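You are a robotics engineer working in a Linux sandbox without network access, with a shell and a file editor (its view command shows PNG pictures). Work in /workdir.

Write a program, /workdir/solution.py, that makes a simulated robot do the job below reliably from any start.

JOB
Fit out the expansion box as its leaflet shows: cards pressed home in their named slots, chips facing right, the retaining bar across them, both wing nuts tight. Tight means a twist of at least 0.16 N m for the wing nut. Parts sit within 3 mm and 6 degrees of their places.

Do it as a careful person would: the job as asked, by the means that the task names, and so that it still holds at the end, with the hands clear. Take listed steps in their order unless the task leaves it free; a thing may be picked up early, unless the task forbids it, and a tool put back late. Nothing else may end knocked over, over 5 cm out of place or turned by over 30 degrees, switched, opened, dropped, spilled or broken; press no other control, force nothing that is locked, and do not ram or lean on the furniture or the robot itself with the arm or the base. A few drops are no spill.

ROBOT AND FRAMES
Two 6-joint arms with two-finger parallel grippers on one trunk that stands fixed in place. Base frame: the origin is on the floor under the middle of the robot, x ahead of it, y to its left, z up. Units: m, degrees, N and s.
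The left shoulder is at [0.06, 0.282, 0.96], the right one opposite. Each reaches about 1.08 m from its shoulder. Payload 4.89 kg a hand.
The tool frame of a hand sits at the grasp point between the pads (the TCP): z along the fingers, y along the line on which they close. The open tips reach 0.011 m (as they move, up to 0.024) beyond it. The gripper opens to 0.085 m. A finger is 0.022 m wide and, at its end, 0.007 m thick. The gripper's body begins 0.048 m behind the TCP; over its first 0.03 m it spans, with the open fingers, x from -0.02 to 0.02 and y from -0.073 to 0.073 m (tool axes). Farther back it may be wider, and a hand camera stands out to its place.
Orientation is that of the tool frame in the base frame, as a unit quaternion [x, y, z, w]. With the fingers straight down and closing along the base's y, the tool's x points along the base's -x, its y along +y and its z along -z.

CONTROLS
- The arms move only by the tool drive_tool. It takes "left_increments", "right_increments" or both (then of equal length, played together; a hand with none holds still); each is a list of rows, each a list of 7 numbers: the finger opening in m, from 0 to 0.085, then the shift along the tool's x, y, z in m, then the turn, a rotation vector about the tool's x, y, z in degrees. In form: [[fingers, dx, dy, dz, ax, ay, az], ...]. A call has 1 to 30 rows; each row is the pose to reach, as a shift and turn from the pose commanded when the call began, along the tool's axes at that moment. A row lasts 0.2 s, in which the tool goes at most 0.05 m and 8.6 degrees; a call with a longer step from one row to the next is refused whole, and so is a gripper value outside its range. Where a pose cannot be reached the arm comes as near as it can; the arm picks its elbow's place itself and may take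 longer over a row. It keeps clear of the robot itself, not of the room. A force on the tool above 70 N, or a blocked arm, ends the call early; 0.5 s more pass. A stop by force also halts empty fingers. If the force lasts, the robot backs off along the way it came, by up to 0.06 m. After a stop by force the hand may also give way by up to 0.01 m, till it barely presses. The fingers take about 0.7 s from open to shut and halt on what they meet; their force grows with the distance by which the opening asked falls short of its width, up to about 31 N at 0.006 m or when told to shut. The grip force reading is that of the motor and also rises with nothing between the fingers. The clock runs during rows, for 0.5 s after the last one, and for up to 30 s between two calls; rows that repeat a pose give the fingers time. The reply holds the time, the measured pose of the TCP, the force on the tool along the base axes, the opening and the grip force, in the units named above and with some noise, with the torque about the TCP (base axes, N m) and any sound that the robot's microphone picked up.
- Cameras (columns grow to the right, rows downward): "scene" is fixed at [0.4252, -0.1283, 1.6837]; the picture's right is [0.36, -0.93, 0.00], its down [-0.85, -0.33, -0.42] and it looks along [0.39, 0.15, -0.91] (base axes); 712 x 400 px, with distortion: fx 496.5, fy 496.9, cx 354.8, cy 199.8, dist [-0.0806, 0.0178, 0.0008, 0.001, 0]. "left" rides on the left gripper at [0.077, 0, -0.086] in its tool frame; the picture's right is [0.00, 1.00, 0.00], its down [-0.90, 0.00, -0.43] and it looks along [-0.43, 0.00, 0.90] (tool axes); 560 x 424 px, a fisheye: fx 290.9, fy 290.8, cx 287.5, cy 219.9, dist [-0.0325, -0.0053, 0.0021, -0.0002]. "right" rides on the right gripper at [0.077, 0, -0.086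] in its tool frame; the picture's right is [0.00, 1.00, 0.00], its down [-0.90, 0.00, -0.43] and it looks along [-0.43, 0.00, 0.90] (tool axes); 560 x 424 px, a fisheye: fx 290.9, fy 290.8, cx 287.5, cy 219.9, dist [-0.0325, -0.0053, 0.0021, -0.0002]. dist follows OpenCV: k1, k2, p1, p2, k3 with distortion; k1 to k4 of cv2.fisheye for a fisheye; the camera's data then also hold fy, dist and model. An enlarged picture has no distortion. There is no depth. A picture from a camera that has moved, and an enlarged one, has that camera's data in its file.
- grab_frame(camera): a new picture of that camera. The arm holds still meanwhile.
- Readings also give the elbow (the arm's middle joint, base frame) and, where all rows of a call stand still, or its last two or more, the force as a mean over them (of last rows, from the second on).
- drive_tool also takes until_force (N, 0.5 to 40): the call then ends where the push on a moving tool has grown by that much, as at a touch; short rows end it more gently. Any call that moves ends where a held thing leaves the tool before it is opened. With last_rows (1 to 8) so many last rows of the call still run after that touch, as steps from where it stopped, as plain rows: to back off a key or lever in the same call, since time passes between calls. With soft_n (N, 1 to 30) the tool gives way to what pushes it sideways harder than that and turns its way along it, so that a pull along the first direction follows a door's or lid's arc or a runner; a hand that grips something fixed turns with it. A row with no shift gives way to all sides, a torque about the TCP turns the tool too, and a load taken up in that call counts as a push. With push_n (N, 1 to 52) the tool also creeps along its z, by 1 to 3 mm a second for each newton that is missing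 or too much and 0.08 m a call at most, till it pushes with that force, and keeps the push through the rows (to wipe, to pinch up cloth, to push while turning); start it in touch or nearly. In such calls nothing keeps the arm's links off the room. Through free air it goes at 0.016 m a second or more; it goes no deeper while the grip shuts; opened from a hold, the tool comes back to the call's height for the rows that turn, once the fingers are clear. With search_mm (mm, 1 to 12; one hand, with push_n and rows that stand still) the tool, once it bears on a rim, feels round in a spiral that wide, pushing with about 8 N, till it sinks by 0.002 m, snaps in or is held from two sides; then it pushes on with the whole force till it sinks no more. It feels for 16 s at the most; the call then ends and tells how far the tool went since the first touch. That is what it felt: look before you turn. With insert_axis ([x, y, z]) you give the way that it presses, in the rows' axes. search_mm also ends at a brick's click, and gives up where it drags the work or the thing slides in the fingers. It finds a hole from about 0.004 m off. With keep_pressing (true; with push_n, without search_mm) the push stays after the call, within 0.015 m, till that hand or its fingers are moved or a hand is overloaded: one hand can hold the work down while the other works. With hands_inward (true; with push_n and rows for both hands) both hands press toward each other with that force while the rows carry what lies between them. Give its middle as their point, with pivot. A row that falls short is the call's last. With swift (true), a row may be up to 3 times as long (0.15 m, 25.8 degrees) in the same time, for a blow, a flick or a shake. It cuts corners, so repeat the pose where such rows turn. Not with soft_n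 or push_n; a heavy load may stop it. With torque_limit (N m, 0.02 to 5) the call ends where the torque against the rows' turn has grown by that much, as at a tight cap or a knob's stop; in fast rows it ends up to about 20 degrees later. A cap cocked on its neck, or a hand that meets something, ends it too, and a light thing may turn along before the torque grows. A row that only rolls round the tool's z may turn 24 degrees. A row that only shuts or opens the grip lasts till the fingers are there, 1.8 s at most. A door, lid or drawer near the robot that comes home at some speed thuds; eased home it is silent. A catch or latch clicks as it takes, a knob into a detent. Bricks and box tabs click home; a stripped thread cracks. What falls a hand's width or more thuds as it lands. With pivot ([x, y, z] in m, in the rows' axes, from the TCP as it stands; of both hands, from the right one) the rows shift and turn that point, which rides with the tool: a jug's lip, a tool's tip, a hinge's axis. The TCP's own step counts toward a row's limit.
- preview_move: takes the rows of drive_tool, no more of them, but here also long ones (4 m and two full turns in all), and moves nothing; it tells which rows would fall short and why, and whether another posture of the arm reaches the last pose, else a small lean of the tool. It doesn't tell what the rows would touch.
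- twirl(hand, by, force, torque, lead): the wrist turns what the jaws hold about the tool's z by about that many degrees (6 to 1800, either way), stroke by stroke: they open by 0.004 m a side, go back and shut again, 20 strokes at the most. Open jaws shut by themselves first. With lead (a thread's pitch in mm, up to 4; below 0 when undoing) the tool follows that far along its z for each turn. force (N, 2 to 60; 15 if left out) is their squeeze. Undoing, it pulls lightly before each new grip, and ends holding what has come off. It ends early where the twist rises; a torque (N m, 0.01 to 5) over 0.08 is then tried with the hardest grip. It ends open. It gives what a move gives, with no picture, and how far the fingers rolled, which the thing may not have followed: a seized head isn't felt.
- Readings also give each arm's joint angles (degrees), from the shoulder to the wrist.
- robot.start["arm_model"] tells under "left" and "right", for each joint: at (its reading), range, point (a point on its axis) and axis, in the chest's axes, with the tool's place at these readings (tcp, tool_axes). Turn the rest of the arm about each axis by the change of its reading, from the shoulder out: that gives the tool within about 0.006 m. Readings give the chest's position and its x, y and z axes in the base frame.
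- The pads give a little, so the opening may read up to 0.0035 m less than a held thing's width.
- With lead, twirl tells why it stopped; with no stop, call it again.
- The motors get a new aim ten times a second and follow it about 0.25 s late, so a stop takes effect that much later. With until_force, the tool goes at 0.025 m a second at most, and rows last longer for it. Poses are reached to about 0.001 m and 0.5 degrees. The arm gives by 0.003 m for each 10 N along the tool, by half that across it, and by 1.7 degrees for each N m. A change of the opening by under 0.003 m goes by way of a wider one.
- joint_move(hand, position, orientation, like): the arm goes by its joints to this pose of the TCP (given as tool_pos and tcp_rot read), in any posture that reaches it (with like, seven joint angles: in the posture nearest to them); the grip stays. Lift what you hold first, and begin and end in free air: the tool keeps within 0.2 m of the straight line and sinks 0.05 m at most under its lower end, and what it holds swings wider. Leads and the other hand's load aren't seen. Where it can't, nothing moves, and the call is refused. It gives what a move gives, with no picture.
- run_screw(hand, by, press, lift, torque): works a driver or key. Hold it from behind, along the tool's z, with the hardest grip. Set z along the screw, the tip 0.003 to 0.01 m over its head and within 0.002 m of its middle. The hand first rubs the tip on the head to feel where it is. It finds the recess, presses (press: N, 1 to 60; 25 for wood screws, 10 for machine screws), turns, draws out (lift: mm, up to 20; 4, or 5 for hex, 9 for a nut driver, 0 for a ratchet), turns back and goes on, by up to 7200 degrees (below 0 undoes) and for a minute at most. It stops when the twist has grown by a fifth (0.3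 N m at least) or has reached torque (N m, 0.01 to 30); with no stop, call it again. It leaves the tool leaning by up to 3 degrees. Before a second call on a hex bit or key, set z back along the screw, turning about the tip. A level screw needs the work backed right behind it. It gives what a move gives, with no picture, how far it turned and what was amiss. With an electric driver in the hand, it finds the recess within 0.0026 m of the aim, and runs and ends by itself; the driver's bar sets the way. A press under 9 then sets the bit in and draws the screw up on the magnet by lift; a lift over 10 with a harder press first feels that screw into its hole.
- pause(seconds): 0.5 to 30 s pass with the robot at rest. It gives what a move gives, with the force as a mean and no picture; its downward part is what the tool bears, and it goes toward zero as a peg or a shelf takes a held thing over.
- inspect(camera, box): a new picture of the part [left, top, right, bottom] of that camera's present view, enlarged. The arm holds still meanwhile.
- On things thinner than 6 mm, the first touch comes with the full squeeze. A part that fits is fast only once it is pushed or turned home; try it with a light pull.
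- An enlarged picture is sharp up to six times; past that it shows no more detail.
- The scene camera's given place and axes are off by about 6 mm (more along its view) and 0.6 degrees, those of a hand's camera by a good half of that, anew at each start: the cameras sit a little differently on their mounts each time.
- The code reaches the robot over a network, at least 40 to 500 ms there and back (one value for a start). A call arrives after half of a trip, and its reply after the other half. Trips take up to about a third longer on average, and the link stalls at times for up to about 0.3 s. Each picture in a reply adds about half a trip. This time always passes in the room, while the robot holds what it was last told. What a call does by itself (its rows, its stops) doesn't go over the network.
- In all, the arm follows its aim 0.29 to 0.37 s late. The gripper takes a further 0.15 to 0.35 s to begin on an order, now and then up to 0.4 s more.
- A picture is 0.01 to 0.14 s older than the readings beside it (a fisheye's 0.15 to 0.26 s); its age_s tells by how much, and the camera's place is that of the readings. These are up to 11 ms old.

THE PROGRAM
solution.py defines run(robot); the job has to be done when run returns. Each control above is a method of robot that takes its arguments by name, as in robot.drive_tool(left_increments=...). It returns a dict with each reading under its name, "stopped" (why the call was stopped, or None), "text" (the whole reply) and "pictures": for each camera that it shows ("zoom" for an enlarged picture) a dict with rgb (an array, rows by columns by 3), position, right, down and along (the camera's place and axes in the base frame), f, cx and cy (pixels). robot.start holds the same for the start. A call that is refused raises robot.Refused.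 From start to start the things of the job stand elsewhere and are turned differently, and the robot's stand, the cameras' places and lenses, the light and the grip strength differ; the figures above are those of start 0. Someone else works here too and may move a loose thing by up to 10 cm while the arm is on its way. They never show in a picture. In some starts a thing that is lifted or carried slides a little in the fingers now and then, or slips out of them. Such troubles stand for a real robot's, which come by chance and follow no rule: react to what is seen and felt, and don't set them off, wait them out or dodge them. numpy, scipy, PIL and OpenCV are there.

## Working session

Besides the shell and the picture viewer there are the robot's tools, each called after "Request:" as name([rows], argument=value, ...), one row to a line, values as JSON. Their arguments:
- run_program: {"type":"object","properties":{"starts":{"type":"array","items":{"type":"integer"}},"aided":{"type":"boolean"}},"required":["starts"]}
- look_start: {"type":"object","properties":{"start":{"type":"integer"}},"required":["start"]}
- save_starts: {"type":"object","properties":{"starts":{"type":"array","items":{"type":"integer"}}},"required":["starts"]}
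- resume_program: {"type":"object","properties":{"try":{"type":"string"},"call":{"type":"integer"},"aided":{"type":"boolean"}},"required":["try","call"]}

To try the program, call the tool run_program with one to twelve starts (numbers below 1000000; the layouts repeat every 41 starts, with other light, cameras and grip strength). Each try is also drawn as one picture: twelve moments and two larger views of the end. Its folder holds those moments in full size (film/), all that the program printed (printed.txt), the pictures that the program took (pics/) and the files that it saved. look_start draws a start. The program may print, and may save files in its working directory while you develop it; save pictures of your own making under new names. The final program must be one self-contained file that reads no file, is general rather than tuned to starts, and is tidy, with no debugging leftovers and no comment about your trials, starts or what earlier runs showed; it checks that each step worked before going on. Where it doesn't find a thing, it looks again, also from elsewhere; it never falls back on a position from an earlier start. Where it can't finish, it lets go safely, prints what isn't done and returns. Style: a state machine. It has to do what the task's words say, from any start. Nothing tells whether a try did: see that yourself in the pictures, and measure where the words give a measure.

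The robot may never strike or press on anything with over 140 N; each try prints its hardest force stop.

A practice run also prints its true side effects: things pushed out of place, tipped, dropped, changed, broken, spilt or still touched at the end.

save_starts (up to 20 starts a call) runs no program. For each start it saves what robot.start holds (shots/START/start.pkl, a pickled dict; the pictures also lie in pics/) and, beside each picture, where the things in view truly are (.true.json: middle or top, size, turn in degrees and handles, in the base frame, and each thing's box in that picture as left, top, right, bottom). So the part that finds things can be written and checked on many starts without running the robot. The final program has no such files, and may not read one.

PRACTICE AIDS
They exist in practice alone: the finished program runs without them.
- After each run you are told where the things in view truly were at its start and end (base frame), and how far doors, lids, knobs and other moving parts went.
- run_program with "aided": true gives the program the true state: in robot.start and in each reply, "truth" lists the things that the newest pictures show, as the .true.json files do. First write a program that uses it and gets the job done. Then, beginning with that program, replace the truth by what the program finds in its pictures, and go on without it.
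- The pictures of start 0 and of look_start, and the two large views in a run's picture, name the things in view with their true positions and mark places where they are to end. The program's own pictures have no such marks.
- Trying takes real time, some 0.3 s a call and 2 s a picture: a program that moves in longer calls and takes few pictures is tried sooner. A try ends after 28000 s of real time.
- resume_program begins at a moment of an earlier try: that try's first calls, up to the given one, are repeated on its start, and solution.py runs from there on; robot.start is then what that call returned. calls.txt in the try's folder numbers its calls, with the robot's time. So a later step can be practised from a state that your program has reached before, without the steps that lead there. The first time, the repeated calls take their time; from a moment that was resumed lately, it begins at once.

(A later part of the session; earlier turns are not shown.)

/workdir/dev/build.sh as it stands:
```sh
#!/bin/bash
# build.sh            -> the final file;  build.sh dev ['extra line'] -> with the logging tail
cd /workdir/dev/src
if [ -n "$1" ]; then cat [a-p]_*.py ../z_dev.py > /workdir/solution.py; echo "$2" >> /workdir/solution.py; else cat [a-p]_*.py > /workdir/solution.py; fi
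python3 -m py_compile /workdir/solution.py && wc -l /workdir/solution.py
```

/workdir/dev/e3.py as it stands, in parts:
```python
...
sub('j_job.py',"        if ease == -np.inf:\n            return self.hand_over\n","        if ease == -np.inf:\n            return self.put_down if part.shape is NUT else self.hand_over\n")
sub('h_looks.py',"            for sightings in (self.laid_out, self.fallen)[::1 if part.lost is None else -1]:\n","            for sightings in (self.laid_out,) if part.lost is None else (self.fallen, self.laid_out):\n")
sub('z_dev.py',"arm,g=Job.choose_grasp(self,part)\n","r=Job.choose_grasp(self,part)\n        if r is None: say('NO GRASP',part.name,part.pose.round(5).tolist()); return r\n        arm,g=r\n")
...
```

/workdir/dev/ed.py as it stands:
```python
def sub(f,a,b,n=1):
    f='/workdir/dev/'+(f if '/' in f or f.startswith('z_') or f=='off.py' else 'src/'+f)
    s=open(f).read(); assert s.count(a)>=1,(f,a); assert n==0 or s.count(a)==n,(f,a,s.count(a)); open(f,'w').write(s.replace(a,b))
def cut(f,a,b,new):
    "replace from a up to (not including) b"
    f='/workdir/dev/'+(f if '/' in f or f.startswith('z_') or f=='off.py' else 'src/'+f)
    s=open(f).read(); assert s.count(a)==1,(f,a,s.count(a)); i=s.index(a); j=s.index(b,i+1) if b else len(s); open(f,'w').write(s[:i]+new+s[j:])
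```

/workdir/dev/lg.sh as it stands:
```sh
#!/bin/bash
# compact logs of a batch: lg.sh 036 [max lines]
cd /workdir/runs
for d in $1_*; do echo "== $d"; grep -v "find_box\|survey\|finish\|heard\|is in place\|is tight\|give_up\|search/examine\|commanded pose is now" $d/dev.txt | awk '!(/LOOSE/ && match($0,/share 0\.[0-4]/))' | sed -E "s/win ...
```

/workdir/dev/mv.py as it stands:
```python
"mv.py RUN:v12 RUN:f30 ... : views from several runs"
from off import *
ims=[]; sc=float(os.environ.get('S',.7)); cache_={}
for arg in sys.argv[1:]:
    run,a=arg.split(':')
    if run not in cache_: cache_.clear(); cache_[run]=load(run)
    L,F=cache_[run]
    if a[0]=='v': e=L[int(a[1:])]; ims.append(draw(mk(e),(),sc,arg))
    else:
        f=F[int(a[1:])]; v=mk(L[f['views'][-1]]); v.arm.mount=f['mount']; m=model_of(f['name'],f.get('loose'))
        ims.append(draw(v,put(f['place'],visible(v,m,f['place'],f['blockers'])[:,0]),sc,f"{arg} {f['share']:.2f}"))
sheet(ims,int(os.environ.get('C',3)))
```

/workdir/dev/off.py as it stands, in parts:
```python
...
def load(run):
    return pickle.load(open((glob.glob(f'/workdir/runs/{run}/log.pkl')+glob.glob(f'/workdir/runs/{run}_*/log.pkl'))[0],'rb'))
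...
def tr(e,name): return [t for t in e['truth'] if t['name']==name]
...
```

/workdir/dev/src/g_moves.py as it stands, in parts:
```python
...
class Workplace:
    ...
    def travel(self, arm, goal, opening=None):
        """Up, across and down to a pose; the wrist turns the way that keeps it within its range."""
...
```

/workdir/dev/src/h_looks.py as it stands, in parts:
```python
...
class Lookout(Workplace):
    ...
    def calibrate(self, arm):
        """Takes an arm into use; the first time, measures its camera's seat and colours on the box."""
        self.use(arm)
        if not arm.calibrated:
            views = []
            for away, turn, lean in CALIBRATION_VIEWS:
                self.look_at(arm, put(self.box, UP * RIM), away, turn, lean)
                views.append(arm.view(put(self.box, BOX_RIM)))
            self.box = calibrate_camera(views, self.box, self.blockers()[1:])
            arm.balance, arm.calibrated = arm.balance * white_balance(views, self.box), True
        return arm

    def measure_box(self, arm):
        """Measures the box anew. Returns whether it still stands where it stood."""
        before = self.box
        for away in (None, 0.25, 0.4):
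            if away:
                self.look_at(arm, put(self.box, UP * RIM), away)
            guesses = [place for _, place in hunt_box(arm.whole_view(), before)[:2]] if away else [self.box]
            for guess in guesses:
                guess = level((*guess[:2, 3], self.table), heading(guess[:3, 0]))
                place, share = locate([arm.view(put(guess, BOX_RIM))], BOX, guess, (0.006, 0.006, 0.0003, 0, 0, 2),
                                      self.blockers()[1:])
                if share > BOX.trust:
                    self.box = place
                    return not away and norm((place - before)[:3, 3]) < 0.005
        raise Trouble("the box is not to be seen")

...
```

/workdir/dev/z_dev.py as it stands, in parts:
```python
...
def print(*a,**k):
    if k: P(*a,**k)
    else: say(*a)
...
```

```bash
cd /workdir/dev; ./lg.sh 041 14; grep -n "thud\|slipped" ../runs/041_start62/dev.txt | head
```

```text
== 041_start53
288s fit37 v52 carry/measure_held/measure left video card share 0.66 moved [ 0.2 -0.3 0.6] [ 1.6 -0.8 0.3] err [ 0.4 -0.8 -0.1] yaw 0.1
344s fit45 v61 carry/measure_held/measure left sound card share 0.73 moved [-0.2 0.5 -6.5] [-0.1 -0.0 -0.3] err [-0.3 0.2 -0.3] yaw -0.
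410s fit55 v72 carry/measure_held/measure left disk card share 0.83 moved [-0.1 -0.1 -4.8] [ 0.5 -0.4 0.0] err [-0.1 0.0 -0.6] yaw -0.2
453s fit63 v81 carry/measure_held/measure left printer card share 0.72 moved [ 0.1 -0.1 -6.5] [-0.3 0.1 -0.4] err [ 0.4 0.0 -0.6] yaw -
505s fit71 v90 carry/measure_held/measure left bar share 0.83 moved [-0.0 -0.1 -4.1] [ 0.2 -1.7 -0.3] err [-0.6 0.4 -0.5] yaw -0.4 tilt
573s fit79 v99 carry/carry/measure_box left expansion box share 0.44 moved [ 0.1 0.4 -0.3] [0.0 0.0 0.0] err [ 0.7 0.2 -0.7] yaw -0.2 t
577s T carry the box has moved
585s fit81 v102 carry/carry/measure_box left expansion box share 0.45 moved [-0.3 0.1 -0.3] [ 0.0 0.0 -0.0] err [ 0.7 0.6 -0.8] yaw -0.
775s grasp right nut left firm w33 at [-0.0 -6.1 7.1] lean 40 cost 0.00 world lean 40 7s
== 041_start58
919s take False width 46.1/33.0 [ 0.1 -0.1 -0.1]
919s T pick the right nut was not gripped
941s LOOSE fit82 v94-96 nut share 0.98 err [ 0.3 -0.4 0.7] yaw -0.2 tilt 0.4/0 11s
== 041_start59
== 041_start60
422s grasp printer card right firm w12 at [ 0.0 0.0 -33.0] lean 0 cost 0.00 world lean 2 30s
466s meeting [ 728.6 -114.5 994.2] tilt 45 mk w4 at [ -0.0 -33.0 -55.5] lean 90 cost 0.29 gap 18 1s
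502s meeting [ 728.6 -114.5 994.2] tilt 45 firm w12 at [ 0.0 0.0 -28.0] lean 0 cost 0.10 gap 18 2s
513s fit69 v78 measure_offered/measure_held/measure right printer card share 0.94 moved [ 0.0 -0.3 0.3] [ 0.7 -0.0 0.1] err [-0.6 -1.8 
513s meeting [ 731.4 -115.7 997.6] tilt 41 firm w12 at [ -0.0 -1.7 -27.9] lean 5 cost 0.10 gap 18 5s
539s fit83 v82 measure_offered/measure_held/measure right printer card share 0.92 moved [ 0.0 1.4 -2.4] [-0.7 -0.0 -0.0] err [-0.5 -2.3
574s fit86 v85 carry/measure_held/measure left printer card share 0.83 moved [ 0.4 3.5 -2.1] [-4.1 0.3 0.1] err [-0.6 -0.8 0.3] yaw 0.1
677s fit101 v102 pick/measure left nut share 0.10 moved [-0.1 0.2 -0.0] [ 0.0 -0.0 1.9] err [-66.3 -17.0 -0.1] yaw 0.6 tilt 0.0/0
677s T pick the left nut is not where it was
696s LOOSE fit111 v104-106 nut share 0.96 err [ 0.2 -0.4 0.5] yaw -0.0 tilt 0.4/0 7s
== 041_start61
== 041_start62
206s fit27 v41 carry/measure_held/measure left memory card share 0.86 moved [-0.1 -0.3 -5.0] [ 0.1 -0.2 0.2] err [-0.2 -0.2 -0.2] yaw -
319s fit43 v59 carry/measure_held/measure left sound card share 0.84 moved [ 0.2 -0.3 -12.0] [ 0.4 0.0 -0.1] err [ 0.5 -0.6 -0.1] yaw 0
388s fit53 v70 carry/measure_held/measure left disk card share 0.91 moved [-0.0 0.1 -6.7] [-0.1 0.0 0.0] err [-0.5 0.1 -0.7] yaw 0.4 ti
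534s fit76 v96 pick/measure left nut share 0.10 moved [ 1.5 -2.0 0.0] [-0.0 0.1 11.4] err [-46.6 48.3 0.8] yaw 42.6 tilt 0.1/0
534s T pick the left nut is not where it was
551s LOOSE fit86 v98-100 nut share 0.97 err [0.1 0.5 0.1] yaw -0.8 tilt 0.0/0 9s
803s T carry the right nut slipped out of the right hand
1073s NOT FOUND right nut [[0.542, 0.207, 0.008] -101.0 0
1307s NOT FOUND right nut [[0.542, 0.207, 0.008] -101.0 0
1507s NOT FOUND right nut [[0.542, 0.207, 0.008] -101.0 0
1720s NOT FOUND right nut [[0.542, 0.207, 0.008] -101.0 0
1939s NOT FOUND right nut [[0.542, 0.207, 0.008] -101.0 0
2149s NOT FOUND right nut [[0.542, 0.207, 0.008] -101.0 0
2381s NOT FOUND right nut [[0.542, 0.207, 0.008] -101.0 0
== 041_start63
294s fit27 v43 carry/measure_held/measure right video card share 0.72 moved [-0.2 -0.5 -8.1] [0.1 0.3 0.2] err [-0.1 0.2 -0.3] yaw 0.3 
== 041_start64
== 041_start66
241s grasp video card right firm w12 at [ 0.0 0.0 -33.0] lean 0 cost 0.00 world lean 1 27s
277s meeting [826.8 -38.9 994.2] tilt 45 mk w4 at [ -0.0 -33.0 -55.5] lean 90 cost 0.29 gap 18 1s
308s meeting [826.8 -38.9 994.2] tilt 45 firm w12 at [ 0.0 0.0 -33.0] lean 0 cost 0.00 gap 18 4s
502s meeting [826.9 -38.6 994.2] tilt 45 mk w4 at [ -0.0 -33.0 -55.5] lean 90 cost 0.29 gap 18 2s
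540s meeting [826.9 -38.6 994.2] tilt 45 firm w12 at [ 0.0 0.0 -28.0] lean 0 cost 0.10 gap 18 3s
551s fit84 v84 measure_offered/measure_held/measure right printer card share 0.96 moved [ 0.0 0.1 -0.4] [-0.5 -0.1 -0.0] err [ 0.0 -2.1
920s grasp right nut left firm w33 at [-0.0 -6.9 6.0] lean 30 cost 0.00 world lean 30 4s
== 041_start67
== 041_start70
203s fit25 v39 carry/measure_held/measure left memory card share 0.81 moved [-0.2 -0.1 -5.5] [ 1.4 -0.1 -0.0] err [-0.4 -0.1 0.7] yaw -
471s fit61 v79 carry/measure_held/measure left printer card share 0.83 moved [-0.2 0.1 -6.9] [0.1 0.1 0.1] err [-0.6 -0.1 -0.1] yaw 0.5
== 041_start71
19:803s c533 heard: thud, thud, thud
20:803s c533 TROUBLE carry the right wing nut slipped out of the right hand
```

```bash
cd /workdir/dev; sed -n 14,22p ../runs/041_start62/dev.txt | cut -c1-200; sed -n '518,536p' ../runs/041_start62/calls.txt | tr '\n' ';'; cat > t43.py <<'E'
from off import *
L,F=load('041_start62')
for n in range(104,116):
    e=L[n]; print(n,e['clock'],e['tag'][-3:],e['hand'],e['tool'][:3,3],[(np.round(t['centre'],3).tolist(),t['yaw'],t['tilt']) for t in tr(e,'wing nut')])
print(e['backdrop'][1][0])
E
python t43.py; ls ../runs/041_start62/film;  S=0.8 C=3 python mv.py 041_start62:v107 041_start62:v108 041_start62:v109 
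```

```text
534s c366 TROUBLE pick the left wing nut is not where it was
551s c381 LOOSE fit86 v98-100 wing nut share 0.97 at [843.6 185.3 740.7] err [0.1 0.5 0.1] yaw -0.8 tilt 0.0/0 9s
771s c515 the left wing nut is tight at 0.27 N m
773s c517 the left wing nut is in place
803s c533 stopped: stopped in row 12 (right hand): the held thing left the tool; the commanded pose is now the measured one
803s c533 heard: thud, thud, thud
803s c533 TROUBLE carry the right wing nut slipped out of the right hand
820s c549 LOOSE fit103 v109-111 wing nut share 0.00 at [589.6  75.6 740.1] err [-158.9   -6.3 -150.1] yaw -45.5 tilt 81.8/0 5s
838s c558 LOOSE fit113 v112-114 wing nut share 0.41 at [ 674.8 -223.6  762.8] err [ -38.8 -276.0  -82.6] yaw 17.7 tilt 77.6/0 9s
518 778.2 s drive_tool;519 784.1 s drive_tool;520 785.1 s pause;521 785.2 s inspect;522 786.5 s drive_tool;523 787.6 s pause;524 788.6 s drive_tool;525 789.7 s pause;526 790.8 s drive_tool;527 791.8 s pause;528 792.9 s drive_tool;529 795.6 s drive_tool;530 797.5 s drive_tool;531 798.7 s drive_tool;532 799.6 s drive_tool;533 802.6 s drive_tool;534 803.6 s pause;535 804.7 s pause;536 805.9 s drive_tool;104 [595.4, 410] ['measure_held', 'measure', 'view'] left [0.714  0.0466 0.8902] [([0.639, 0.255, 0.748], 124.0, 0), ([0.714, 0.046, 0.873], 106.0, 0)]
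105 [613.5, 422] ['run_nut_down', 'measure_box', 'view'] left [0.7327 0.0362 0.9404] [([0.639, 0.255, 0.748], 124.0, 0), ([0.714, 0.047, 0.867], 17.0, 0)]
106 [613.5, 423] ['run_nut_down', 'measure', 'view'] left [0.7327 0.0362 0.9404] [([0.639, 0.255, 0.748], 124.0, 0), ([0.714, 0.047, 0.867], 17.0, 0)]
107 [785.1, 521] ['pick', 'measure', 'view'] right [0.6368 0.254  0.8132] [([0.639, 0.255, 0.748], 124.0, 0), ([0.714, 0.047, 0.861], 56.0, 0)]
108 [810.2, 540] ['search', 'search', 'view'] right [0.6714 0.0594 1.0073] [([0.542, 0.207, 0.008], -101.0, 0), ([0.714, 0.047, 0.861], 56.0, 0)]
109 [813.9, 543] ['search', 'examine_fallen', 'view'] right [0.5928 0.0785 0.9183] [([0.542, 0.207, 0.008], -101.0, 0), ([0.714, 0.047, 0.861], 56.0, 0)]
110 [817.0, 546] ['search', 'examine_fallen', 'view'] right [0.5317 0.1398 0.9214] [([0.542, 0.207, 0.008], -101.0, 0), ([0.714, 0.047, 0.861], 56.0, 0)]
111 [820.4, 549] ['search', 'examine_fallen', 'view'] right [0.6511 0.0142 0.9205] [([0.542, 0.207, 0.008], -101.0, 0), ([0.714, 0.047, 0.861], 56.0, 0)]
112 [831.3, 552] ['search', 'examine_fallen', 'view'] right [ 0.6781 -0.2238  0.9219] [([0.542, 0.207, 0.008], -101.0, 0), ([0.714, 0.047, 0.861], 56.0, 0)]
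113 [834.1, 555] ['search', 'examine_fallen', 'view'] right [ 0.6501 -0.1361  0.9202] [([0.542, 0.207, 0.008], -101.0, 0), ([0.714, 0.047, 0.861], 56.0, 0)]
114 [837.8, 558] ['search', 'examine_fallen', 'view'] right [ 0.705  -0.3087  0.9234] [([0.542, 0.207, 0.008], -101.0, 0), ([0.714, 0.047, 0.861], 56.0, 0)]
115 [852.2, 561] ['search', 'examine_fallen', 'view'] right [ 0.7343 -0.1684  0.9228] [([0.542, 0.207, 0.008], -101.0, 0), ([0.714, 0.047, 0.861], 56.0, 0)]
[[-0.004   1.      0.      0.9957]
 [-1.     -0.004   0.     -0.0435]
 [ 0.      0.      1.      0.7397]
 [ 0.      0.      0.      1.    ]]
00_0s.png
01_64s.png
02_125s.png
03_233s.png
04_363s.png
05_563s.png
06_813s.png
07_1009s.png
08_1281s.png
09_1698s.png
10_2108s.png
11_2467s.png
```

View /workdir/view/a.png

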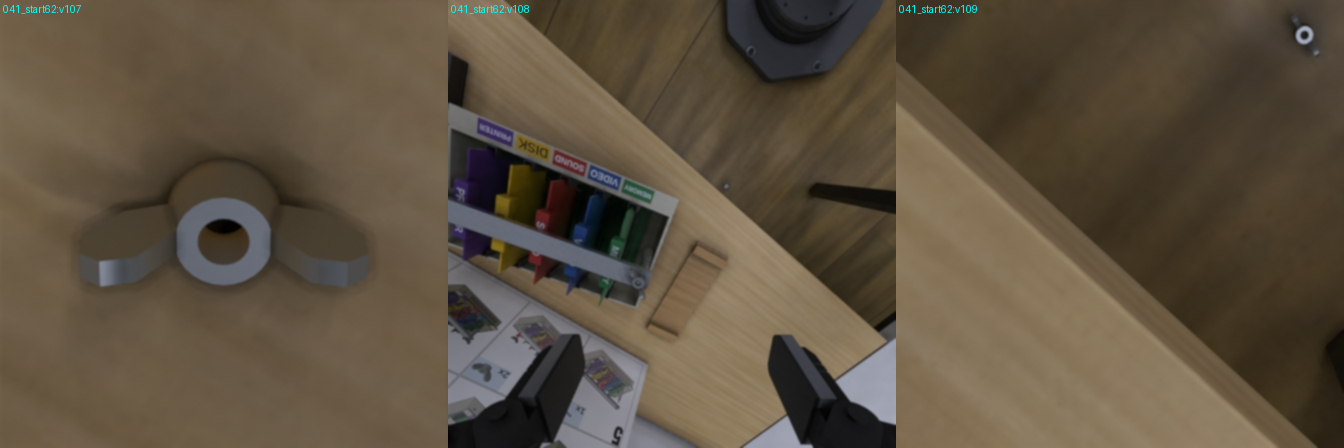

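```bash
cd /workdir/dev; S=1.1 C=2 python mv.py 041_start53:f79 041_start53:f80; cat > t45.py <<'E'
from off import *
import collections
D=collections.defaultdict(list)
for r in sorted(glob.glob('/workdir/runs/04[01]_*')):
    L,F=load(os.path.basename(r))
    for k,f in enumerate(F):
        tag='/'.join(f['tag'][-2:])
        if any(x in f['tag'] for x in('calibrate_camera','rated','measure_offered')): continue
        nm=f['name'].split()[-1]
        D[(tag if nm=='box' else '/'.join(f['tag'][-3:]).replace('_run_code/','').replace('carry/measure_held','measure_held'),nm,len(f['views']))].append((round(f['share'],2),os.path.basename(r)[:3]+os.path.basename(r)[9:],k))
for k,v in sorted(D.items()):
    v.sort(); print(k,len(v),'med',v[len(v)//2][0],[f'{a} {b}:{c}' for a,b,c in v[:4]])
E
python t45.py | sed 's/np.float64//g'
```

```text
('carry/measure_box', 'box', 1) 189 med 0.92 ['0.44 04153:79', '0.45 04153:81', '0.51 04053:152', '0.57 04041:23']
('check_seat/seen_in_box/measure', 'bar', 1) 15 med 0.89 ['0.81 04046:71', '0.82 04049:71', '0.83 04045:71', '0.85 04048:71']
('check_seat/seen_in_box/measure', 'bar', 2) 12 med 0.84 ['0.74 04162:75', '0.82 04163:65', '0.82 04171:71', '0.83 04170:75']
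('check_seat/seen_in_box/read_card', 'card', 2) 114 med 0.94 ['0.78 04163:31', '0.79 04056:39', '0.81 04056:55', '0.84 04171:45']
('lower_bar/measure_held/measure', 'bar', 2) 27 med 0.92 ['0.87 04053:118', '0.87 04053:128', '0.88 04053:108', '0.88 04056:63']
('measure_held/measure', 'bar', 2) 55 med 0.89 ['0.8 04053:134', '0.81 04053:114', '0.82 04056:61', '0.83 04053:116']
('measure_held/measure', 'card', 2) 238 med 0.8 ['0.65 04053:98', '0.66 04056:53', '0.66 04153:33', '0.66 04153:37']
('measure_held/measure', 'nut', 1) 90 med 0.99 ['0.94 04153:88', '0.94 04153:89', '0.95 04050:129', '0.95 04053:159']
('measure_held/side_views', 'box', 1) 320 med 0.9 ['0.64 04163:18', '0.7 04056:20', '0.71 04056:18', '0.71 04056:50']
('pick/measure', 'bar', 1) 28 med 0.91 ['0.75 04053:121', '0.8 04053:141', '0.81 04053:131', '0.84 04056:56']
('pick/measure', 'card', 1) 116 med 0.99 ['0.83 04162:40', '0.83 04167:54', '0.85 04045:54', '0.85 04049:38']
('pick/measure', 'nut', 1) 54 med 0.99 ['0.1 04160:101', '0.1 04162:76', '0.96 04162:93', '0.97 04164:72']
('put_down/measure', 'nut', 1) 1 med 1.0 ['1.0 04044:91']
('run_nut_down/measure_box', 'box', 1) 45 med 0.89 ['0.73 04163:70', '0.75 04161:82', '0.79 04045:76', '0.79 04171:76']
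('run_nut_down/run_nut_down/measure', 'nut', 1) 45 med 0.98 ['0.91 04167:77', '0.95 04041:79', '0.95 04046:83', '0.95 04054:71']
('search/examine_card/read_card', 'card', 1) 115 med 0.9 ['0.79 04053:16', '0.8 04153:16', '0.83 04041:12', '0.83 04162:16']
('search/search/examine_bar', 'bar', 1) 23 med 0.92 ['0.72 04043:17', '0.72 04163:11', '0.73 04162:17', '0.76 04056:11']
('search/search/examine_nut', 'nut', 1) 56 med 0.96 ['0.02 04162:195', '0.57 04162:134', '0.58 04162:328', '0.58 04162:419']
('search/search/examine_nut', 'nut', 2) 47 med 0.97 ['0.91 04053:21', '0.94 04043:21', '0.95 04163:13', '0.96 04045:21']
('search/seen_in_box/read_card', 'card', 2) 2 med 0.93 ['0.01 04053:32', '0.93 04048:29']
('seen_in_box/measure_box', 'box', 1) 143 med 0.93 ['0.85 04048:60', '0.87 04053:31', '0.87 04159:60', '0.88 04041:28']
```

View /workdir/view/a.png

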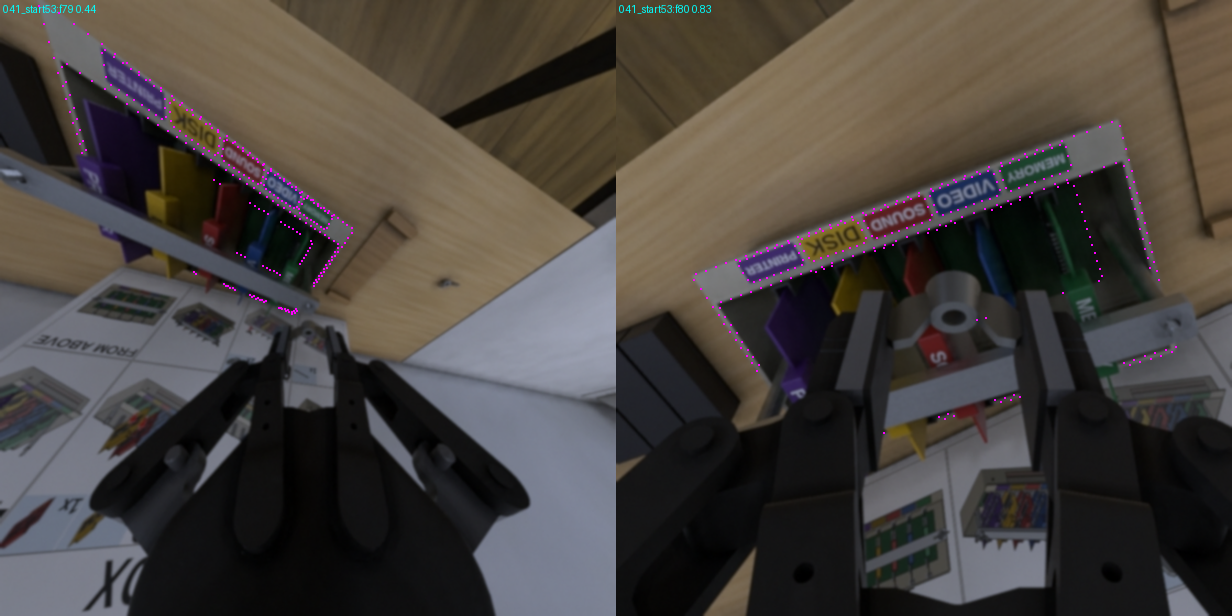

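```bash
cd /workdir/dev; cat > e15.py <<'E'
from ed import *
sub('h_looks.py','''        """Measures the box anew. Returns whether it still stands where it stood."""
        before = self.box
''','''        """Measures the box anew, from elsewhere if need be. Returns whether it still stands where it stood."""
        before, start = self.box, arm.aim
''')
sub('h_looks.py','''                    return not away and norm((place - before)[:3, 3]) < 0.005
''','''                    if away:
                        self.travel(arm, start)
                    return norm((place - before)[:3, 3]) < 0.005
''')
E
python e15.py; cd ../runs; grep -H "slipped out\|not to be seen in" 0[0-4][0-9]_*/dev.txt | sed 's/\/dev.txt//; s/TROUBLE//; s/ c[0-9]* / /' | cut -c1-110 | tail -60; ls -d 0*_start* | cut -c1-3 | uniq -c | tr '\n' ' '
```

```text
030_start10:549s  pick the left wing nut slipped out of the left hand
030_start22:308s  carry the disk card slipped out of the left hand
030_start22:368s  carry the printer card slipped out of the left hand
032_start20:379s  carry the printer card slipped out of the right hand
033_start11:761s  carry the disk card slipped out of the right hand
034_start2:1565s  carry the right wing nut slipped out of the left hand
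035_start10:538s  pick the retaining bar slipped out of the left hand
035_start11:874s  carry the right wing nut slipped out of the left hand
035_start16:488s  carry the retaining bar slipped out of the left hand
037_start4:421s  carry the video card slipped out of the right hand
038_start9:546s  hand_over the memory card slipped out of the left hand
039_start17:452s  hand_over the video card is not to be seen in the left hand
039_start17:470s  hand_over the video card is not to be seen in the left hand
039_start17:491s  hand_over the video card is not to be seen in the left hand
039_start4:399s  pick the video card slipped out of the right hand
039_start4:682s  pick the sound card slipped out of the right hand
040_start43:482s  pick the retaining bar slipped out of the right hand
040_start43:828s  carry the right wing nut slipped out of the left hand
040_start44:892s  carry the right wing nut slipped out of the left hand
040_start48:217s  press_card the memory card slipped out of the right hand
040_start53:258s  carry the video card slipped out of the right hand
041_start62:803s  carry the right wing nut slipped out of the right hand
     12 030       4 031       8 032       4 033       6 034      12 035       6 036       8 037       8 038       8 039      12 040      12 041 
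```

```bash
cd /workdir/dev; ./build.sh dev "NOTURN=True; GALLERY=True; TRIES=12; NDROP=3; CAP=2000; DROP=lambda p: p.shape is NUT"
```

```text
2397 /workdir/solution.py
```

Request:
run_program(starts=[73,74,75,77,79,80,83,88,92,93,96,98], aided=true)

```text
start 73: the program ran to its end; ended at 1403 s after 749 calls; force stops 0; side effects: none; picture: runs/042_start73/film.png
truly, at the start (base frame, m): expansion box middle [0.742, 0.105, 0.8], turned -93.0 degrees; retaining bar middle [0.839, 0.297, 0.759], turned -5.0 degrees; memory card middle [0.798, -0.214, 0.788], turned -84.0 degrees; video card middle [0.785, -0.104, 0.788], turned 96.0 degrees; sound card middle [0.802, -0.25, 0.788], turned -84.0 degrees; disk card middle [0.789, -0.142, 0.788], turned -84.0 degrees; printer card middle [0.793, -0.176, 0.788], turned 96.0 degrees; wing nut middle [0.702, 0.376, 0.748], turned -35.0 degrees; wing nut middle [0.855, 0.377, 0.748], turned 171.0 degrees; card holder middle [0.793, -0.177, 0.752], turned -84.0 degrees; bar rest middle [0.839, 0.297, 0.747], turned -95.0 degrees; microswitch middle [0.533, -0.59, 0.745], turned 70.0 degrees
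truly, at the end (base frame, m): expansion box middle [0.742, 0.106, 0.8], turned -93.0 degrees; retaining bar middle [0.75, 0.105, 0.849], turned -93.0 degrees; memory card middle [0.754, 0.177, 0.801], turned -93.0 degrees; video card middle [0.752, 0.141, 0.801], turned -93.0 degrees; sound card middle [0.751, 0.105, 0.801], turned -93.0 degrees; disk card middle [0.749, 0.069, 0.801], turned -93.0 degrees; printer card middle [0.747, 0.033, 0.801], turned -93.0 degrees; wing nut middle [0.74, 0.037, 0.861], turned -101.0 degrees; wing nut middle [0.756, 0.209, 0.867], turned 108.0 degrees; card holder middle [0.793, -0.177, 0.752], turned -84.0 degrees; expansion box leaflet middle [0.932, -0.039, 0.889], turned -90.0 degrees; folded club t-shirt middle [0.482, 0.688, 0.771], turned -89.0 degrees; folded club t-shirt middle [0.485, 0.692, 0.75], turned -91.0 degrees; stick shaft middle [0.699, -0.655, 0.788], turned -90.0 degrees; microswitch middle [0.533, -0.59, 0.745], turned 70.0 degrees; gate plate middle [0.659, -0.655, 0.761], turned -90.0 degrees
6 troubles; left: ['right wing nut'] [1402.9, 749] 174 views 2194s real

start 74: the program ran to its end; ended at 714 s after 450 calls; force stops 0; side effects: none; picture: runs/042_start74/film.png
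truly, at the start (base frame, m): expansion box middle [0.741, -0.042, 0.8], turned 117.0 degrees; retaining bar middle [0.748, 0.153, 0.759], turned -3.0 degrees; memory card middle [0.675, -0.337, 0.788], turned -89.0 degrees; video card middle [0.672, -0.227, 0.788], turned 91.0 degrees; sound card middle [0.676, -0.373, 0.788], turned -89.0 degrees; disk card middle [0.673, -0.265, 0.788], turned -89.0 degrees; printer card middle [0.674, -0.298, 0.788], turned 91.0 degrees; wing nut middle [0.681, 0.318, 0.748], turned -173.0 degrees; wing nut middle [0.886, 0.255, 0.748], turned -40.0 degrees; card holder middle [0.674, -0.3, 0.752], turned -89.0 degrees; bar rest middle [0.748, 0.153, 0.747], turned -93.0 degrees; expansion box leaflet middle [0.933, -0.062, 0.889], turned -90.0 degrees; microswitch middle [0.533, -0.689, 0.745], turned 70.0 degrees
truly, at the end (base frame, m): expansion box middle [0.741, -0.042, 0.8], turned 117.0 degrees; retaining bar middle [0.733, -0.046, 0.849], turned -63.0 degrees; memory card middle [0.766, -0.11, 0.801], turned 117.0 degrees; video card middle [0.75, -0.078, 0.801], turned 117.0 degrees; sound card middle [0.733, -0.046, 0.801], turned 117.0 degrees; disk card middle [0.717, -0.013, 0.801], turned 117.0 degrees; printer card middle [0.7, 0.019, 0.801], turned 117.0 degrees; wing nut middle [0.736, 0.052, 0.762], turned -171.0 degrees; wing nut middle [0.886, 0.255, 0.748], turned -40.0 degrees; expansion box leaflet middle [0.933, -0.062, 0.889], turned -90.0 degrees; bar rest middle [0.748, 0.152, 0.747], turned -93.0 degrees; card holder middle [0.674, -0.3, 0.752], turned -89.0 degrees
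5 troubles; left: ['left wing nut', 'right wing nut'] [713.6, 450] 112 views 1177s real

start 75: the program ran to its end; ended at 981 s after 594 calls; force stops 0; side effects: none; picture: runs/042_start75/film.png
truly, at the start (base frame, m): expansion box middle [0.67, -0.079, 0.8], turned -89.0 degrees; retaining bar middle [0.714, 0.129, 0.759], turned 18.0 degrees; memory card middle [0.722, -0.376, 0.788], turned -75.0 degrees; video card middle [0.694, -0.27, 0.788], turned 105.0 degrees; sound card middle [0.731, -0.411, 0.788], turned -75.0 degrees; disk card middle [0.704, -0.307, 0.788], turned -75.0 degrees; printer card middle [0.712, -0.339, 0.788], turned 105.0 degrees; wing nut middle [0.609, 0.301, 0.748], turned 35.0 degrees; wing nut middle [0.695, 0.288, 0.748], turned -173.0 degrees; bar rest middle [0.714, 0.129, 0.747], turned -72.0 degrees; card holder middle [0.713, -0.341, 0.752], turned -75.0 degrees; expansion box leaflet middle [0.888, -0.087, 0.889], turned -89.0 degrees
truly, at the end (base frame, m): expansion box middle [0.67, -0.079, 0.8], turned -90.0 degrees; retaining bar middle [0.679, -0.079, 0.849], turned 91.0 degrees; memory card middle [0.678, -0.007, 0.801], turned -90.0 degrees; video card middle [0.678, -0.043, 0.801], turned -90.0 degrees; sound card middle [0.678, -0.079, 0.801], turned -89.0 degrees; disk card middle [0.678, -0.115, 0.801], turned -90.0 degrees; printer card middle [0.679, -0.151, 0.802], turned -90.0 degrees; wing nut middle [0.635, 0.015, 0.756], turned 163.0 degrees; wing nut middle [0.677, 0.025, 0.867], turned -180.0 degrees; bar rest middle [0.714, 0.129, 0.747], turned -72.0 degrees; expansion box leaflet middle [0.888, -0.087, 0.889], turned -89.0 degrees; card holder middle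 [0.713, -0.341, 0.752], turned -75.0 degrees; microswitch middle [0.483, -0.739, 0.745], turned 70.0 degrees
6 troubles; left: ['right wing nut'] [980.4, 594] 134 views 1701s real

start 77: the program ran to its end; ended at 1554 s after 845 calls; force stops 0; side effects: xb nut0 on the floor; picture: runs/042_start77/film.png
truly, at the start (base frame, m): expansion box middle [0.819, -0.004, 0.8], turned -94.0 degrees; retaining bar middle [0.84, 0.18, 0.759], turned -6.0 degrees; memory card middle [0.785, -0.309, 0.788], turned -112.0 degrees; video card middle [0.827, -0.206, 0.788], turned 68.0 degrees; sound card middle [0.772, -0.342, 0.788], turned -112.0 degrees; disk card middle [0.812, -0.242, 0.788], turned -112.0 degrees; printer card middle [0.8, -0.273, 0.788], turned 68.0 degrees; wing nut middle [0.799, 0.334, 0.748], turned -1.0 degrees; wing nut middle [0.794, 0.264, 0.748], turned 59.0 degrees; bar rest middle [0.84, 0.18, 0.747], turned -96.0 degrees; card holder middle [0.799, -0.274, 0.752], turned -112.0 degrees
truly, at the end (base frame, m): expansion box middle [0.818, -0.004, 0.8], turned -94.0 degrees; retaining bar middle [0.827, -0.005, 0.849], turned -94.0 degrees; memory card middle [0.831, 0.067, 0.801], turned -94.0 degrees; video card middle [0.829, 0.031, 0.801], turned -94.0 degrees; sound card middle [0.827, -0.005, 0.801], turned -93.0 degrees; disk card middle [0.825, -0.041, 0.801], turned -94.0 degrees; printer card middle [0.822, -0.077, 0.801], turned -94.0 degrees; wing nut middle [0.872, 0.067, 0.008], turned -174.0 degrees; wing nut middle [0.833, 0.099, 0.867], turned -4.0 degrees; card holder middle [0.799, -0.274, 0.752], turned -112.0 degrees; expansion box leaflet middle [1.017, -0.07, 0.889], turned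 -85.0 degrees; folded club t-shirt middle [0.582, 0.638, 0.771], turned -89.0 degrees; stick shaft middle [0.799, -0.705, 0.788], turned -90.0 degrees; folded club t-shirt middle [0.585, 0.642, 0.75], turned -91.0 degrees
11 troubles; left: ['right wing nut'] [1553.9, 845] 209 views 2639s real

start 79: the program ran to its end; ended at 1138 s after 567 calls; force stops 0; side effects: none; picture: runs/042_start79/film.png
truly, at the start (base frame, m): expansion box middle [0.802, 0.058, 0.8], turned 92.0 degrees; retaining bar middle [0.839, 0.24, 0.759], turned 0.0 degrees; memory card middle [0.74, -0.264, 0.788], turned -99.0 degrees; video card middle [0.757, -0.155, 0.788], turned 81.0 degrees; sound card middle [0.735, -0.3, 0.788], turned -99.0 degrees; disk card middle [0.751, -0.193, 0.788], turned -99.0 degrees; printer card middle [0.746, -0.226, 0.788], turned 81.0 degrees; wing nut middle [0.749, 0.431, 0.748], turned 46.0 degrees; wing nut middle [0.812, 0.34, 0.748], turned -117.0 degrees; card holder middle [0.746, -0.227, 0.752], turned -99.0 degrees; microswitch middle [0.583, -0.639, 0.745], turned 70.0 degrees; bar rest middle [0.839, 0.24, 0.747], turned -90.0 degrees; expansion box leaflet middle [0.97, -0.01, 0.889], turned -88.0 degrees; microswitch middle [0.635, -0.701, 0.745], turned 10.0 degrees; gate plate middle [0.709, -0.705, 0.761], turned -90.0 degrees; stick shaft middle [0.749, -0.705, 0.788], turned -90.0 degrees
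truly, at the end (base frame, m): expansion box middle [0.802, 0.058, 0.8], turned 92.0 degrees; retaining bar middle [0.793, 0.058, 0.849], turned -88.0 degrees; memory card middle [0.796, -0.014, 0.802], turned 92.0 degrees; video card middle [0.795, 0.022, 0.801], turned 92.0 degrees; sound card middle [0.793, 0.058, 0.801], turned 92.0 degrees; disk card middle [0.792, 0.094, 0.801], turned 92.0 degrees; printer card middle [0.791, 0.13, 0.801], turned 92.0 degrees; wing nut middle [0.741, 0.147, 0.763], turned 2.0 degrees; wing nut middle [0.812, 0.34, 0.748], turned -117.0 degrees; card holder middle [0.746, -0.227, 0.752], turned -99.0 degrees; stick shaft middle [0.749, -0.705, 0.788], turned -90.0 degrees; folded club t-shirt middle [0.532, 0.638, 0.771], turned -89.0 degrees; microswitch middle [0.583, -0.639, 0.745], turned 70.0 degrees; gate plate middle [0.709, -0.705, 0.761], turned -90.0 degrees; expansion box leaflet middle [0.97, -0.01, 0.889], turned -88.0 degrees; parts rest middle [0.727, -0.705, 0.749], turned -90.0 degrees
3 troubles; left: ['left wing nut', 'right wing nut'] [1137.9, 567] 150 views 1963s real

start 80: the program ran to its end; ended at 760 s after 490 calls; force stops 0; side effects: none; picture: runs/042_start80/film.png
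truly, at the start (base frame, m): expansion box middle [0.782, 0.053, 0.8], turned -109.0 degrees; retaining bar middle [0.761, 0.271, 0.759], turned 3.0 degrees; memory card middle [0.745, -0.271, 0.788], turned -78.0 degrees; video card middle [0.722, -0.164, 0.788], turned 102.0 degrees; sound card middle [0.753, -0.307, 0.788], turned -78.0 degrees; disk card middle [0.73, -0.201, 0.788], turned -78.0 degrees; printer card middle [0.737, -0.234, 0.788], turned 102.0 degrees; wing nut middle [0.834, 0.423, 0.748], turned -151.0 degrees; wing nut middle [0.884, 0.356, 0.748], turned 171.0 degrees; bar rest middle [0.761, 0.271, 0.747], turned -87.0 degrees; card holder middle [0.737, -0.235, 0.752], turned -78.0 degrees
truly, at the end (base frame, m): expansion box middle [0.782, 0.054, 0.8], turned -109.0 degrees; retaining bar middle [0.79, 0.052, 0.849], turned 71.0 degrees; memory card middle [0.814, 0.119, 0.801], turned -109.0 degrees; video card middle [0.802, 0.085, 0.801], turned -109.0 degrees; sound card middle [0.79, 0.051, 0.801], turned -109.0 degrees; disk card middle [0.778, 0.017, 0.801], turned -109.0 degrees; printer card middle [0.767, -0.017, 0.801], turned -109.0 degrees; wing nut middle [0.721, -0.035, 0.756], turned 161.0 degrees; wing nut middle [0.824, 0.149, 0.867], turned 70.0 degrees; card holder middle [0.737, -0.235, 0.752], turned -78.0 degrees; expansion box leaflet middle [0.989, 0.056, 0.889], turned -89.0 degrees; microswitch middle [0.583, -0.59, 0.745], turned 70.0 degrees; bar rest middle [0.759, 0.268, 0.747], turned -89.0 degrees; microswitch middle [0.574, -0.659, 0.745], turned -165.0 degrees
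5 troubles; left: ['right wing nut'] [759.6, 490] 112 views 1156s real

start 83: the program ran to its end; ended at 1018 s after 621 calls; force stops 0; side effects: none; picture: runs/042_start83/film.png
truly, at the start (base frame, m): expansion box middle [0.841, -0.022, 0.8], turned -85.0 degrees; retaining bar middle [0.84, 0.173, 0.759], turned -11.0 degrees; memory card middle [0.797, -0.327, 0.788], turned -93.0 degrees; video card middle [0.804, -0.217, 0.788], turned 87.0 degrees; sound card middle [0.795, -0.363, 0.788], turned -93.0 degrees; disk card middle [0.801, -0.255, 0.788], turned -93.0 degrees; printer card middle [0.799, -0.289, 0.788], turned 87.0 degrees; wing nut middle [0.765, 0.299, 0.748], turned 0.0 degrees; wing nut middle [0.962, 0.296, 0.748], turned -12.0 degrees; folded club t-shirt middle [0.582, 0.588, 0.771], turned -89.0 degrees; card holder middle [0.799, -0.29, 0.752], turned -93.0 degrees; microswitch middle [0.633, -0.689, 0.745], turned 70.0 degrees; folded club t-shirt middle [0.585, 0.592, 0.75], turned -91.0 degrees; microswitch middle [0.624, -0.758, 0.745], turned -165.0 degrees; microswitch middle [0.686, -0.751, 0.745], turned 10.0 degrees; gate plate middle [0.759, -0.755, 0.761], turned -90.0 degrees
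truly, at the end (base frame, m): expansion box middle [0.84, -0.022, 0.8], turned -85.0 degrees; retaining bar middle [0.849, -0.021, 0.849], turned -85.0 degrees; memory card middle [0.842, 0.051, 0.801], turned -84.0 degrees; video card middle [0.845, 0.015, 0.801], turned -85.0 degrees; sound card middle [0.849, -0.021, 0.801], turned -85.0 degrees; disk card middle [0.852, -0.057, 0.801], turned -85.0 degrees; printer card middle [0.855, -0.093, 0.801], turned -85.0 degrees; wing nut middle [0.839, 0.082, 0.867], turned 5.0 degrees; wing nut middle [0.858, -0.125, 0.867], turned -175.0 degrees; folded club t-shirt middle [0.582, 0.588, 0.771], turned -89.0 degrees; folded club t-shirt middle [0.585, 0.592, 0.75], turned -91.0 degrees
10 troubles; left: [] [1017.4, 621] 128 views 1472s real

start 88: the program ran to its end; ended at 1335 s after 705 calls; force stops 0; side effects: none; picture: runs/042_start88/film.png
truly, at the start (base frame, m): expansion box middle [0.51, -0.491, 0.8], turned -139.0 degrees; retaining bar middle [0.723, -0.364, 0.759], turned -49.0 degrees; memory card middle [0.263, -0.713, 0.788], turned -140.0 degrees; video card middle [0.347, -0.642, 0.788], turned 40.0 degrees; sound card middle [0.235, -0.736, 0.788], turned -140.0 degrees; disk card middle [0.318, -0.666, 0.788], turned -140.0 degrees; printer card middle [0.292, -0.688, 0.788], turned 40.0 degrees; wing nut middle [0.643, -0.226, 0.748], turned -46.0 degrees; wing nut middle [0.728, -0.201, 0.748], turned -110.0 degrees; folded club t-shirt middle [0.757, 0.145, 0.771], turned -134.0 degrees; stick shaft middle [-0.04, -0.957, 0.788], turned -135.0 degrees; folded club t-shirt middle [0.762, 0.146, 0.75], turned -136.0 degrees; card holder middle [0.291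, -0.689, 0.752], turned -140.0 degrees; gate plate middle [-0.068, -0.929, 0.761], turned -135.0 degrees; parts rest middle [-0.055, -0.942, 0.749], turned -135.0 degrees
truly, at the end (base frame, m): expansion box middle [0.51, -0.489, 0.8], turned -139.0 degrees; retaining bar middle [0.516, -0.496, 0.849], turned 41.0 degrees; memory card middle [0.57, -0.449, 0.801], turned -139.0 degrees; video card middle [0.543, -0.472, 0.801], turned -139.0 degrees; sound card middle [0.515, -0.496, 0.801], turned -139.0 degrees; disk card middle [0.488, -0.519, 0.801], turned -139.0 degrees; printer card middle [0.461, -0.543, 0.801], turned -139.0 degrees; wing nut middle [0.594, -0.428, 0.867], turned 161.0 degrees; wing nut middle [0.549, -0.4, 0.762], turned -131.0 degrees; card holder middle [0.291, -0.689, 0.752], turned -140.0 degrees; expansion box leaflet middle [0.567, -0.67, 0.889], turned -138.0 degrees; stick shaft middle [-0.04, -0.957, 0.788], turned -135.0 degrees
10 troubles; left: ['right wing nut'] [1334.8, 705] 179 views 2322s real

start 92: the program ran to its end; ended at 1187 s after 609 calls; force stops 0; side effects: none; picture: runs/042_start92/film.png
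truly, at the start (base frame, m): expansion box middle [0.826, 0.021, 0.8], turned 105.0 degrees; retaining bar middle [0.884, 0.228, 0.759], turned -1.0 degrees; memory card middle [0.898, -0.338, 0.788], turned -77.0 degrees; video card middle [0.874, -0.231, 0.788], turned 103.0 degrees; sound card middle [0.906, -0.373, 0.788], turned -77.0 degrees; disk card middle [0.882, -0.268, 0.788], turned -77.0 degrees; printer card middle [0.89, -0.301, 0.788], turned 103.0 degrees; wing nut middle [0.736, 0.302, 0.748], turned 90.0 degrees; wing nut middle [0.97, 0.328, 0.748], turned -79.0 degrees; bar rest middle [0.884, 0.228, 0.747], turned -91.0 degrees; card holder middle [0.89, -0.302, 0.752], turned -77.0 degrees; microswitch middle [0.633, -0.639, 0.745], turned 70.0 degrees
truly, at the end (base frame, m): expansion box middle [0.826, 0.021, 0.8], turned 105.0 degrees; retaining bar middle [0.818, 0.019, 0.849], turned -75.0 degrees; memory card middle [0.836, -0.05, 0.801], turned 105.0 degrees; video card middle [0.827, -0.016, 0.801], turned 105.0 degrees; sound card middle [0.818, 0.019, 0.801], turned 105.0 degrees; disk card middle [0.809, 0.054, 0.801], turned 104.0 degrees; printer card middle [0.8, 0.089, 0.801], turned 105.0 degrees; wing nut middle [0.736, 0.302, 0.748], turned 90.0 degrees; wing nut middle [0.865, -0.075, 0.758], turned 6.0 degrees; card holder middle [0.89, -0.302, 0.752], turned -77.0 degrees; stick shaft middle [0.799, -0.705, 0.788], turned -90.0 degrees; microswitch middle [0.633, -0.639, 0.745], turned 70.0 degrees; gate plate middle [0.759, -0.705, 0.761], turned -90.0 degrees; parts rest middle [0.777, -0.705, 0.749], turned -90.0 degrees; microswitch middle [0.685, -0.701, 0.745], turned 10.0 degrees; folded club t-shirt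 middle [0.582, 0.638, 0.771], turned -89.0 degrees
3 troubles; left: ['left wing nut', 'right wing nut'] [1186.7, 609] 162 views 2124s real

start 93: the program ran to its end; ended at 1688 s after 811 calls; force stops 0; side effects: none; picture: runs/042_start93/film.png
truly, at the start (base frame, m): expansion box middle [0.789, 0.1, 0.8], turned -65.0 degrees; retaining bar middle [0.812, 0.352, 0.759], turned -10.0 degrees; memory card middle [0.792, -0.234, 0.788], turned -84.0 degrees; video card middle [0.781, -0.124, 0.788], turned 96.0 degrees; sound card middle [0.796, -0.27, 0.788], turned -84.0 degrees; disk card middle [0.785, -0.162, 0.788], turned -84.0 degrees; printer card middle [0.788, -0.196, 0.788], turned 96.0 degrees; wing nut middle [0.743, 0.432, 0.748], turned -69.0 degrees; wing nut middle [0.983, 0.366, 0.748], turned 23.0 degrees; card holder middle [0.789, -0.197, 0.752], turned -84.0 degrees; bar rest middle [0.812, 0.352, 0.747], turned -100.0 degrees; microswitch middle [0.583, -0.54, 0.745], turned 70.0 degrees; stick shaft middle [0.749, -0.605, 0.788], turned -90.0 degrees; expansion box leaflet middle [0.981, 0.1, 0.889], turned -90.0 degrees; gate plate middle [0.709, -0.605, 0.761], turned -90.0 degrees; microswitch middle [0.635, -0.601, 0.745], turned 10.0 degrees
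truly, at the end (base frame, m): expansion box middle [0.789, 0.1, 0.8], turned -65.0 degrees; retaining bar middle [0.797, 0.104, 0.849], turned -64.0 degrees; memory card middle [0.766, 0.168, 0.801], turned -65.0 degrees; video card middle [0.781, 0.136, 0.801], turned -65.0 degrees; sound card middle [0.796, 0.103, 0.801], turned -65.0 degrees; disk card middle [0.812, 0.071, 0.801], turned -65.0 degrees; printer card middle [0.828, 0.038, 0.802], turned -65.0 degrees; wing nut middle [0.743, 0.132, 0.76], turned -177.0 degrees; wing nut middle [0.983, 0.366, 0.748], turned 23.0 degrees; card holder middle [0.789, -0.197, 0.752], turned -84.0 degrees; stick shaft middle [0.749, -0.605, 0.788], turned -90.0 degrees; gate plate middle [0.709, -0.605, 0.761], turned -90.0 degrees; microswitch middle [0.583, -0.54, 0.745], turned 70.0 degrees; parts rest middle [0.727, -0.605, 0.749], turned -90.0 degrees; microswitch middle [0.635, -0.601, 0.745], turned 10.0 degrees; microswitch middle [0.574, -0.609, 0.745], turned -165.0 degrees
5 troubles; left: ['left wing nut', 'right wing nut'] [1687.2, 811] 206 views 2635s real

start 96: the program ran to its end; ended at 1457 s after 795 calls; force stops 0; side effects: none; picture: runs/042_start96/film.png
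truly, at the start (base frame, m): expansion box middle [0.72, -0.013, 0.8], turned -101.0 degrees; retaining bar middle [0.755, 0.182, 0.759], turned 2.0 degrees; memory card middle [0.748, -0.325, 0.788], turned -52.0 degrees; video card middle [0.68, -0.238, 0.788], turned 128.0 degrees; sound card middle [0.77, -0.353, 0.788], turned -52.0 degrees; disk card middle [0.703, -0.268, 0.788], turned -52.0 degrees; printer card middle [0.724, -0.295, 0.788], turned 128.0 degrees; wing nut middle [0.7, 0.361, 0.748], turned 136.0 degrees; wing nut middle [0.941, 0.268, 0.748], turned -31.0 degrees; bar rest middle [0.755, 0.182, 0.747], turned -88.0 degrees; card holder middle [0.725, -0.296, 0.752], turned -52.0 degrees; microswitch middle [0.533, -0.69, 0.745], turned 70.0 degrees; stick shaft middle [0.699, -0.755, 0.788], turned -90.0 degrees; gate plate middle [0.659, -0.755, 0.761], turned -90.0 degrees; microswitch middle [0.585, -0.751, 0.745], turned 10.0 degrees; parts rest middle [0.677, -0.755, 0.749], turned -90.0 degrees
truly, at the end (base frame, m): expansion box middle [0.72, -0.013, 0.8], turned -101.0 degrees; retaining bar middle [0.729, -0.015, 0.849], turned 78.0 degrees; memory card middle [0.743, 0.056, 0.801], turned -101.0 degrees; video card middle [0.735, 0.021, 0.801], turned -101.0 degrees; sound card middle [0.728, -0.015, 0.801], turned -102.0 degrees; disk card middle [0.721, -0.05, 0.801], turned -102.0 degrees; printer card middle [0.714, -0.085, 0.801], turned -101.0 degrees; wing nut middle [0.749, 0.087, 0.867], turned 78.0 degrees; wing nut middle [0.781, -0.005, 0.799], turned -75.0 degrees; card holder middle [0.725, -0.296, 0.752], turned -52.0 degrees; expansion box leaflet middle [0.918, -0.132, 0.889], turned -92.0 degrees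; folded club t-shirt middle [0.482, 0.588, 0.771], turned -89.0 degrees; folded club t-shirt middle [0.485, 0.592, 0.75], turned -91.0 degrees; stick shaft middle [0.699, -0.755, 0.788], turned -90.0 degrees; parts rest middle [0.677, -0.755, 0.749], turned -90.0 degrees; gate plate middle [0.659, -0.755, 0.761], turned -90.0 degrees
8 troubles; left: ['right wing nut'] [1457.0, 795] 195 views 2449s real

start 98: the program ran to its end; ended at 2057 s after 1018 calls; force stops 0; side effects: none; picture: runs/042_start98/film.png
truly, at the start (base frame, m): expansion box middle [0.783, -0.03, 0.8], turned -89.0 degrees; retaining bar middle [0.803, 0.154, 0.759], turned -1.0 degrees; memory card middle [0.85, -0.316, 0.788], turned -80.0 degrees; video card middle [0.831, -0.208, 0.788], turned 100.0 degrees; sound card middle [0.857, -0.352, 0.788], turned -80.0 degrees; disk card middle [0.838, -0.245, 0.788], turned -80.0 degrees; printer card middle [0.843, -0.279, 0.788], turned 100.0 degrees; wing nut middle [0.769, 0.226, 0.748], turned 16.0 degrees; wing nut middle [0.983, 0.166, 0.748], turned -49.0 degrees; card holder middle [0.844, -0.28, 0.752], turned -80.0 degrees; bar rest middle [0.803, 0.154, 0.747], turned -91.0 degrees
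truly, at the end (base frame, m): expansion box middle [0.783, -0.03, 0.8], turned -89.0 degrees; retaining bar middle [0.792, -0.03, 0.849], turned -89.0 degrees; memory card middle [0.791, 0.042, 0.801], turned -89.0 degrees; video card middle [0.791, 0.006, 0.801], turned -89.0 degrees; sound card middle [0.792, -0.03, 0.801], turned -89.0 degrees; disk card middle [0.792, -0.066, 0.801], turned -89.0 degrees; printer card middle [0.793, -0.102, 0.801], turned -89.0 degrees; wing nut middle [0.79, -0.068, 0.861], turned 77.0 degrees; wing nut middle [0.79, 0.074, 0.867], turned -179.0 degrees; card holder middle [0.844, -0.28, 0.752], turned -80.0 degrees; expansion box leaflet middle [0.984, -0.106, 0.889], turned -90.0 degrees; folded club t-shirt middle [0.532, 0.588, 0.771], turned -89.0 degrees; folded club t-shirt middle [0.535, 0.592, 0.75], turned -91.0 degrees; stick shaft middle [0.749, -0.755, 0.788], turned -90.0 degrees
8 troubles; left: ['right wing nut'] [2056.9, 1018] 262 views 3062s real
```

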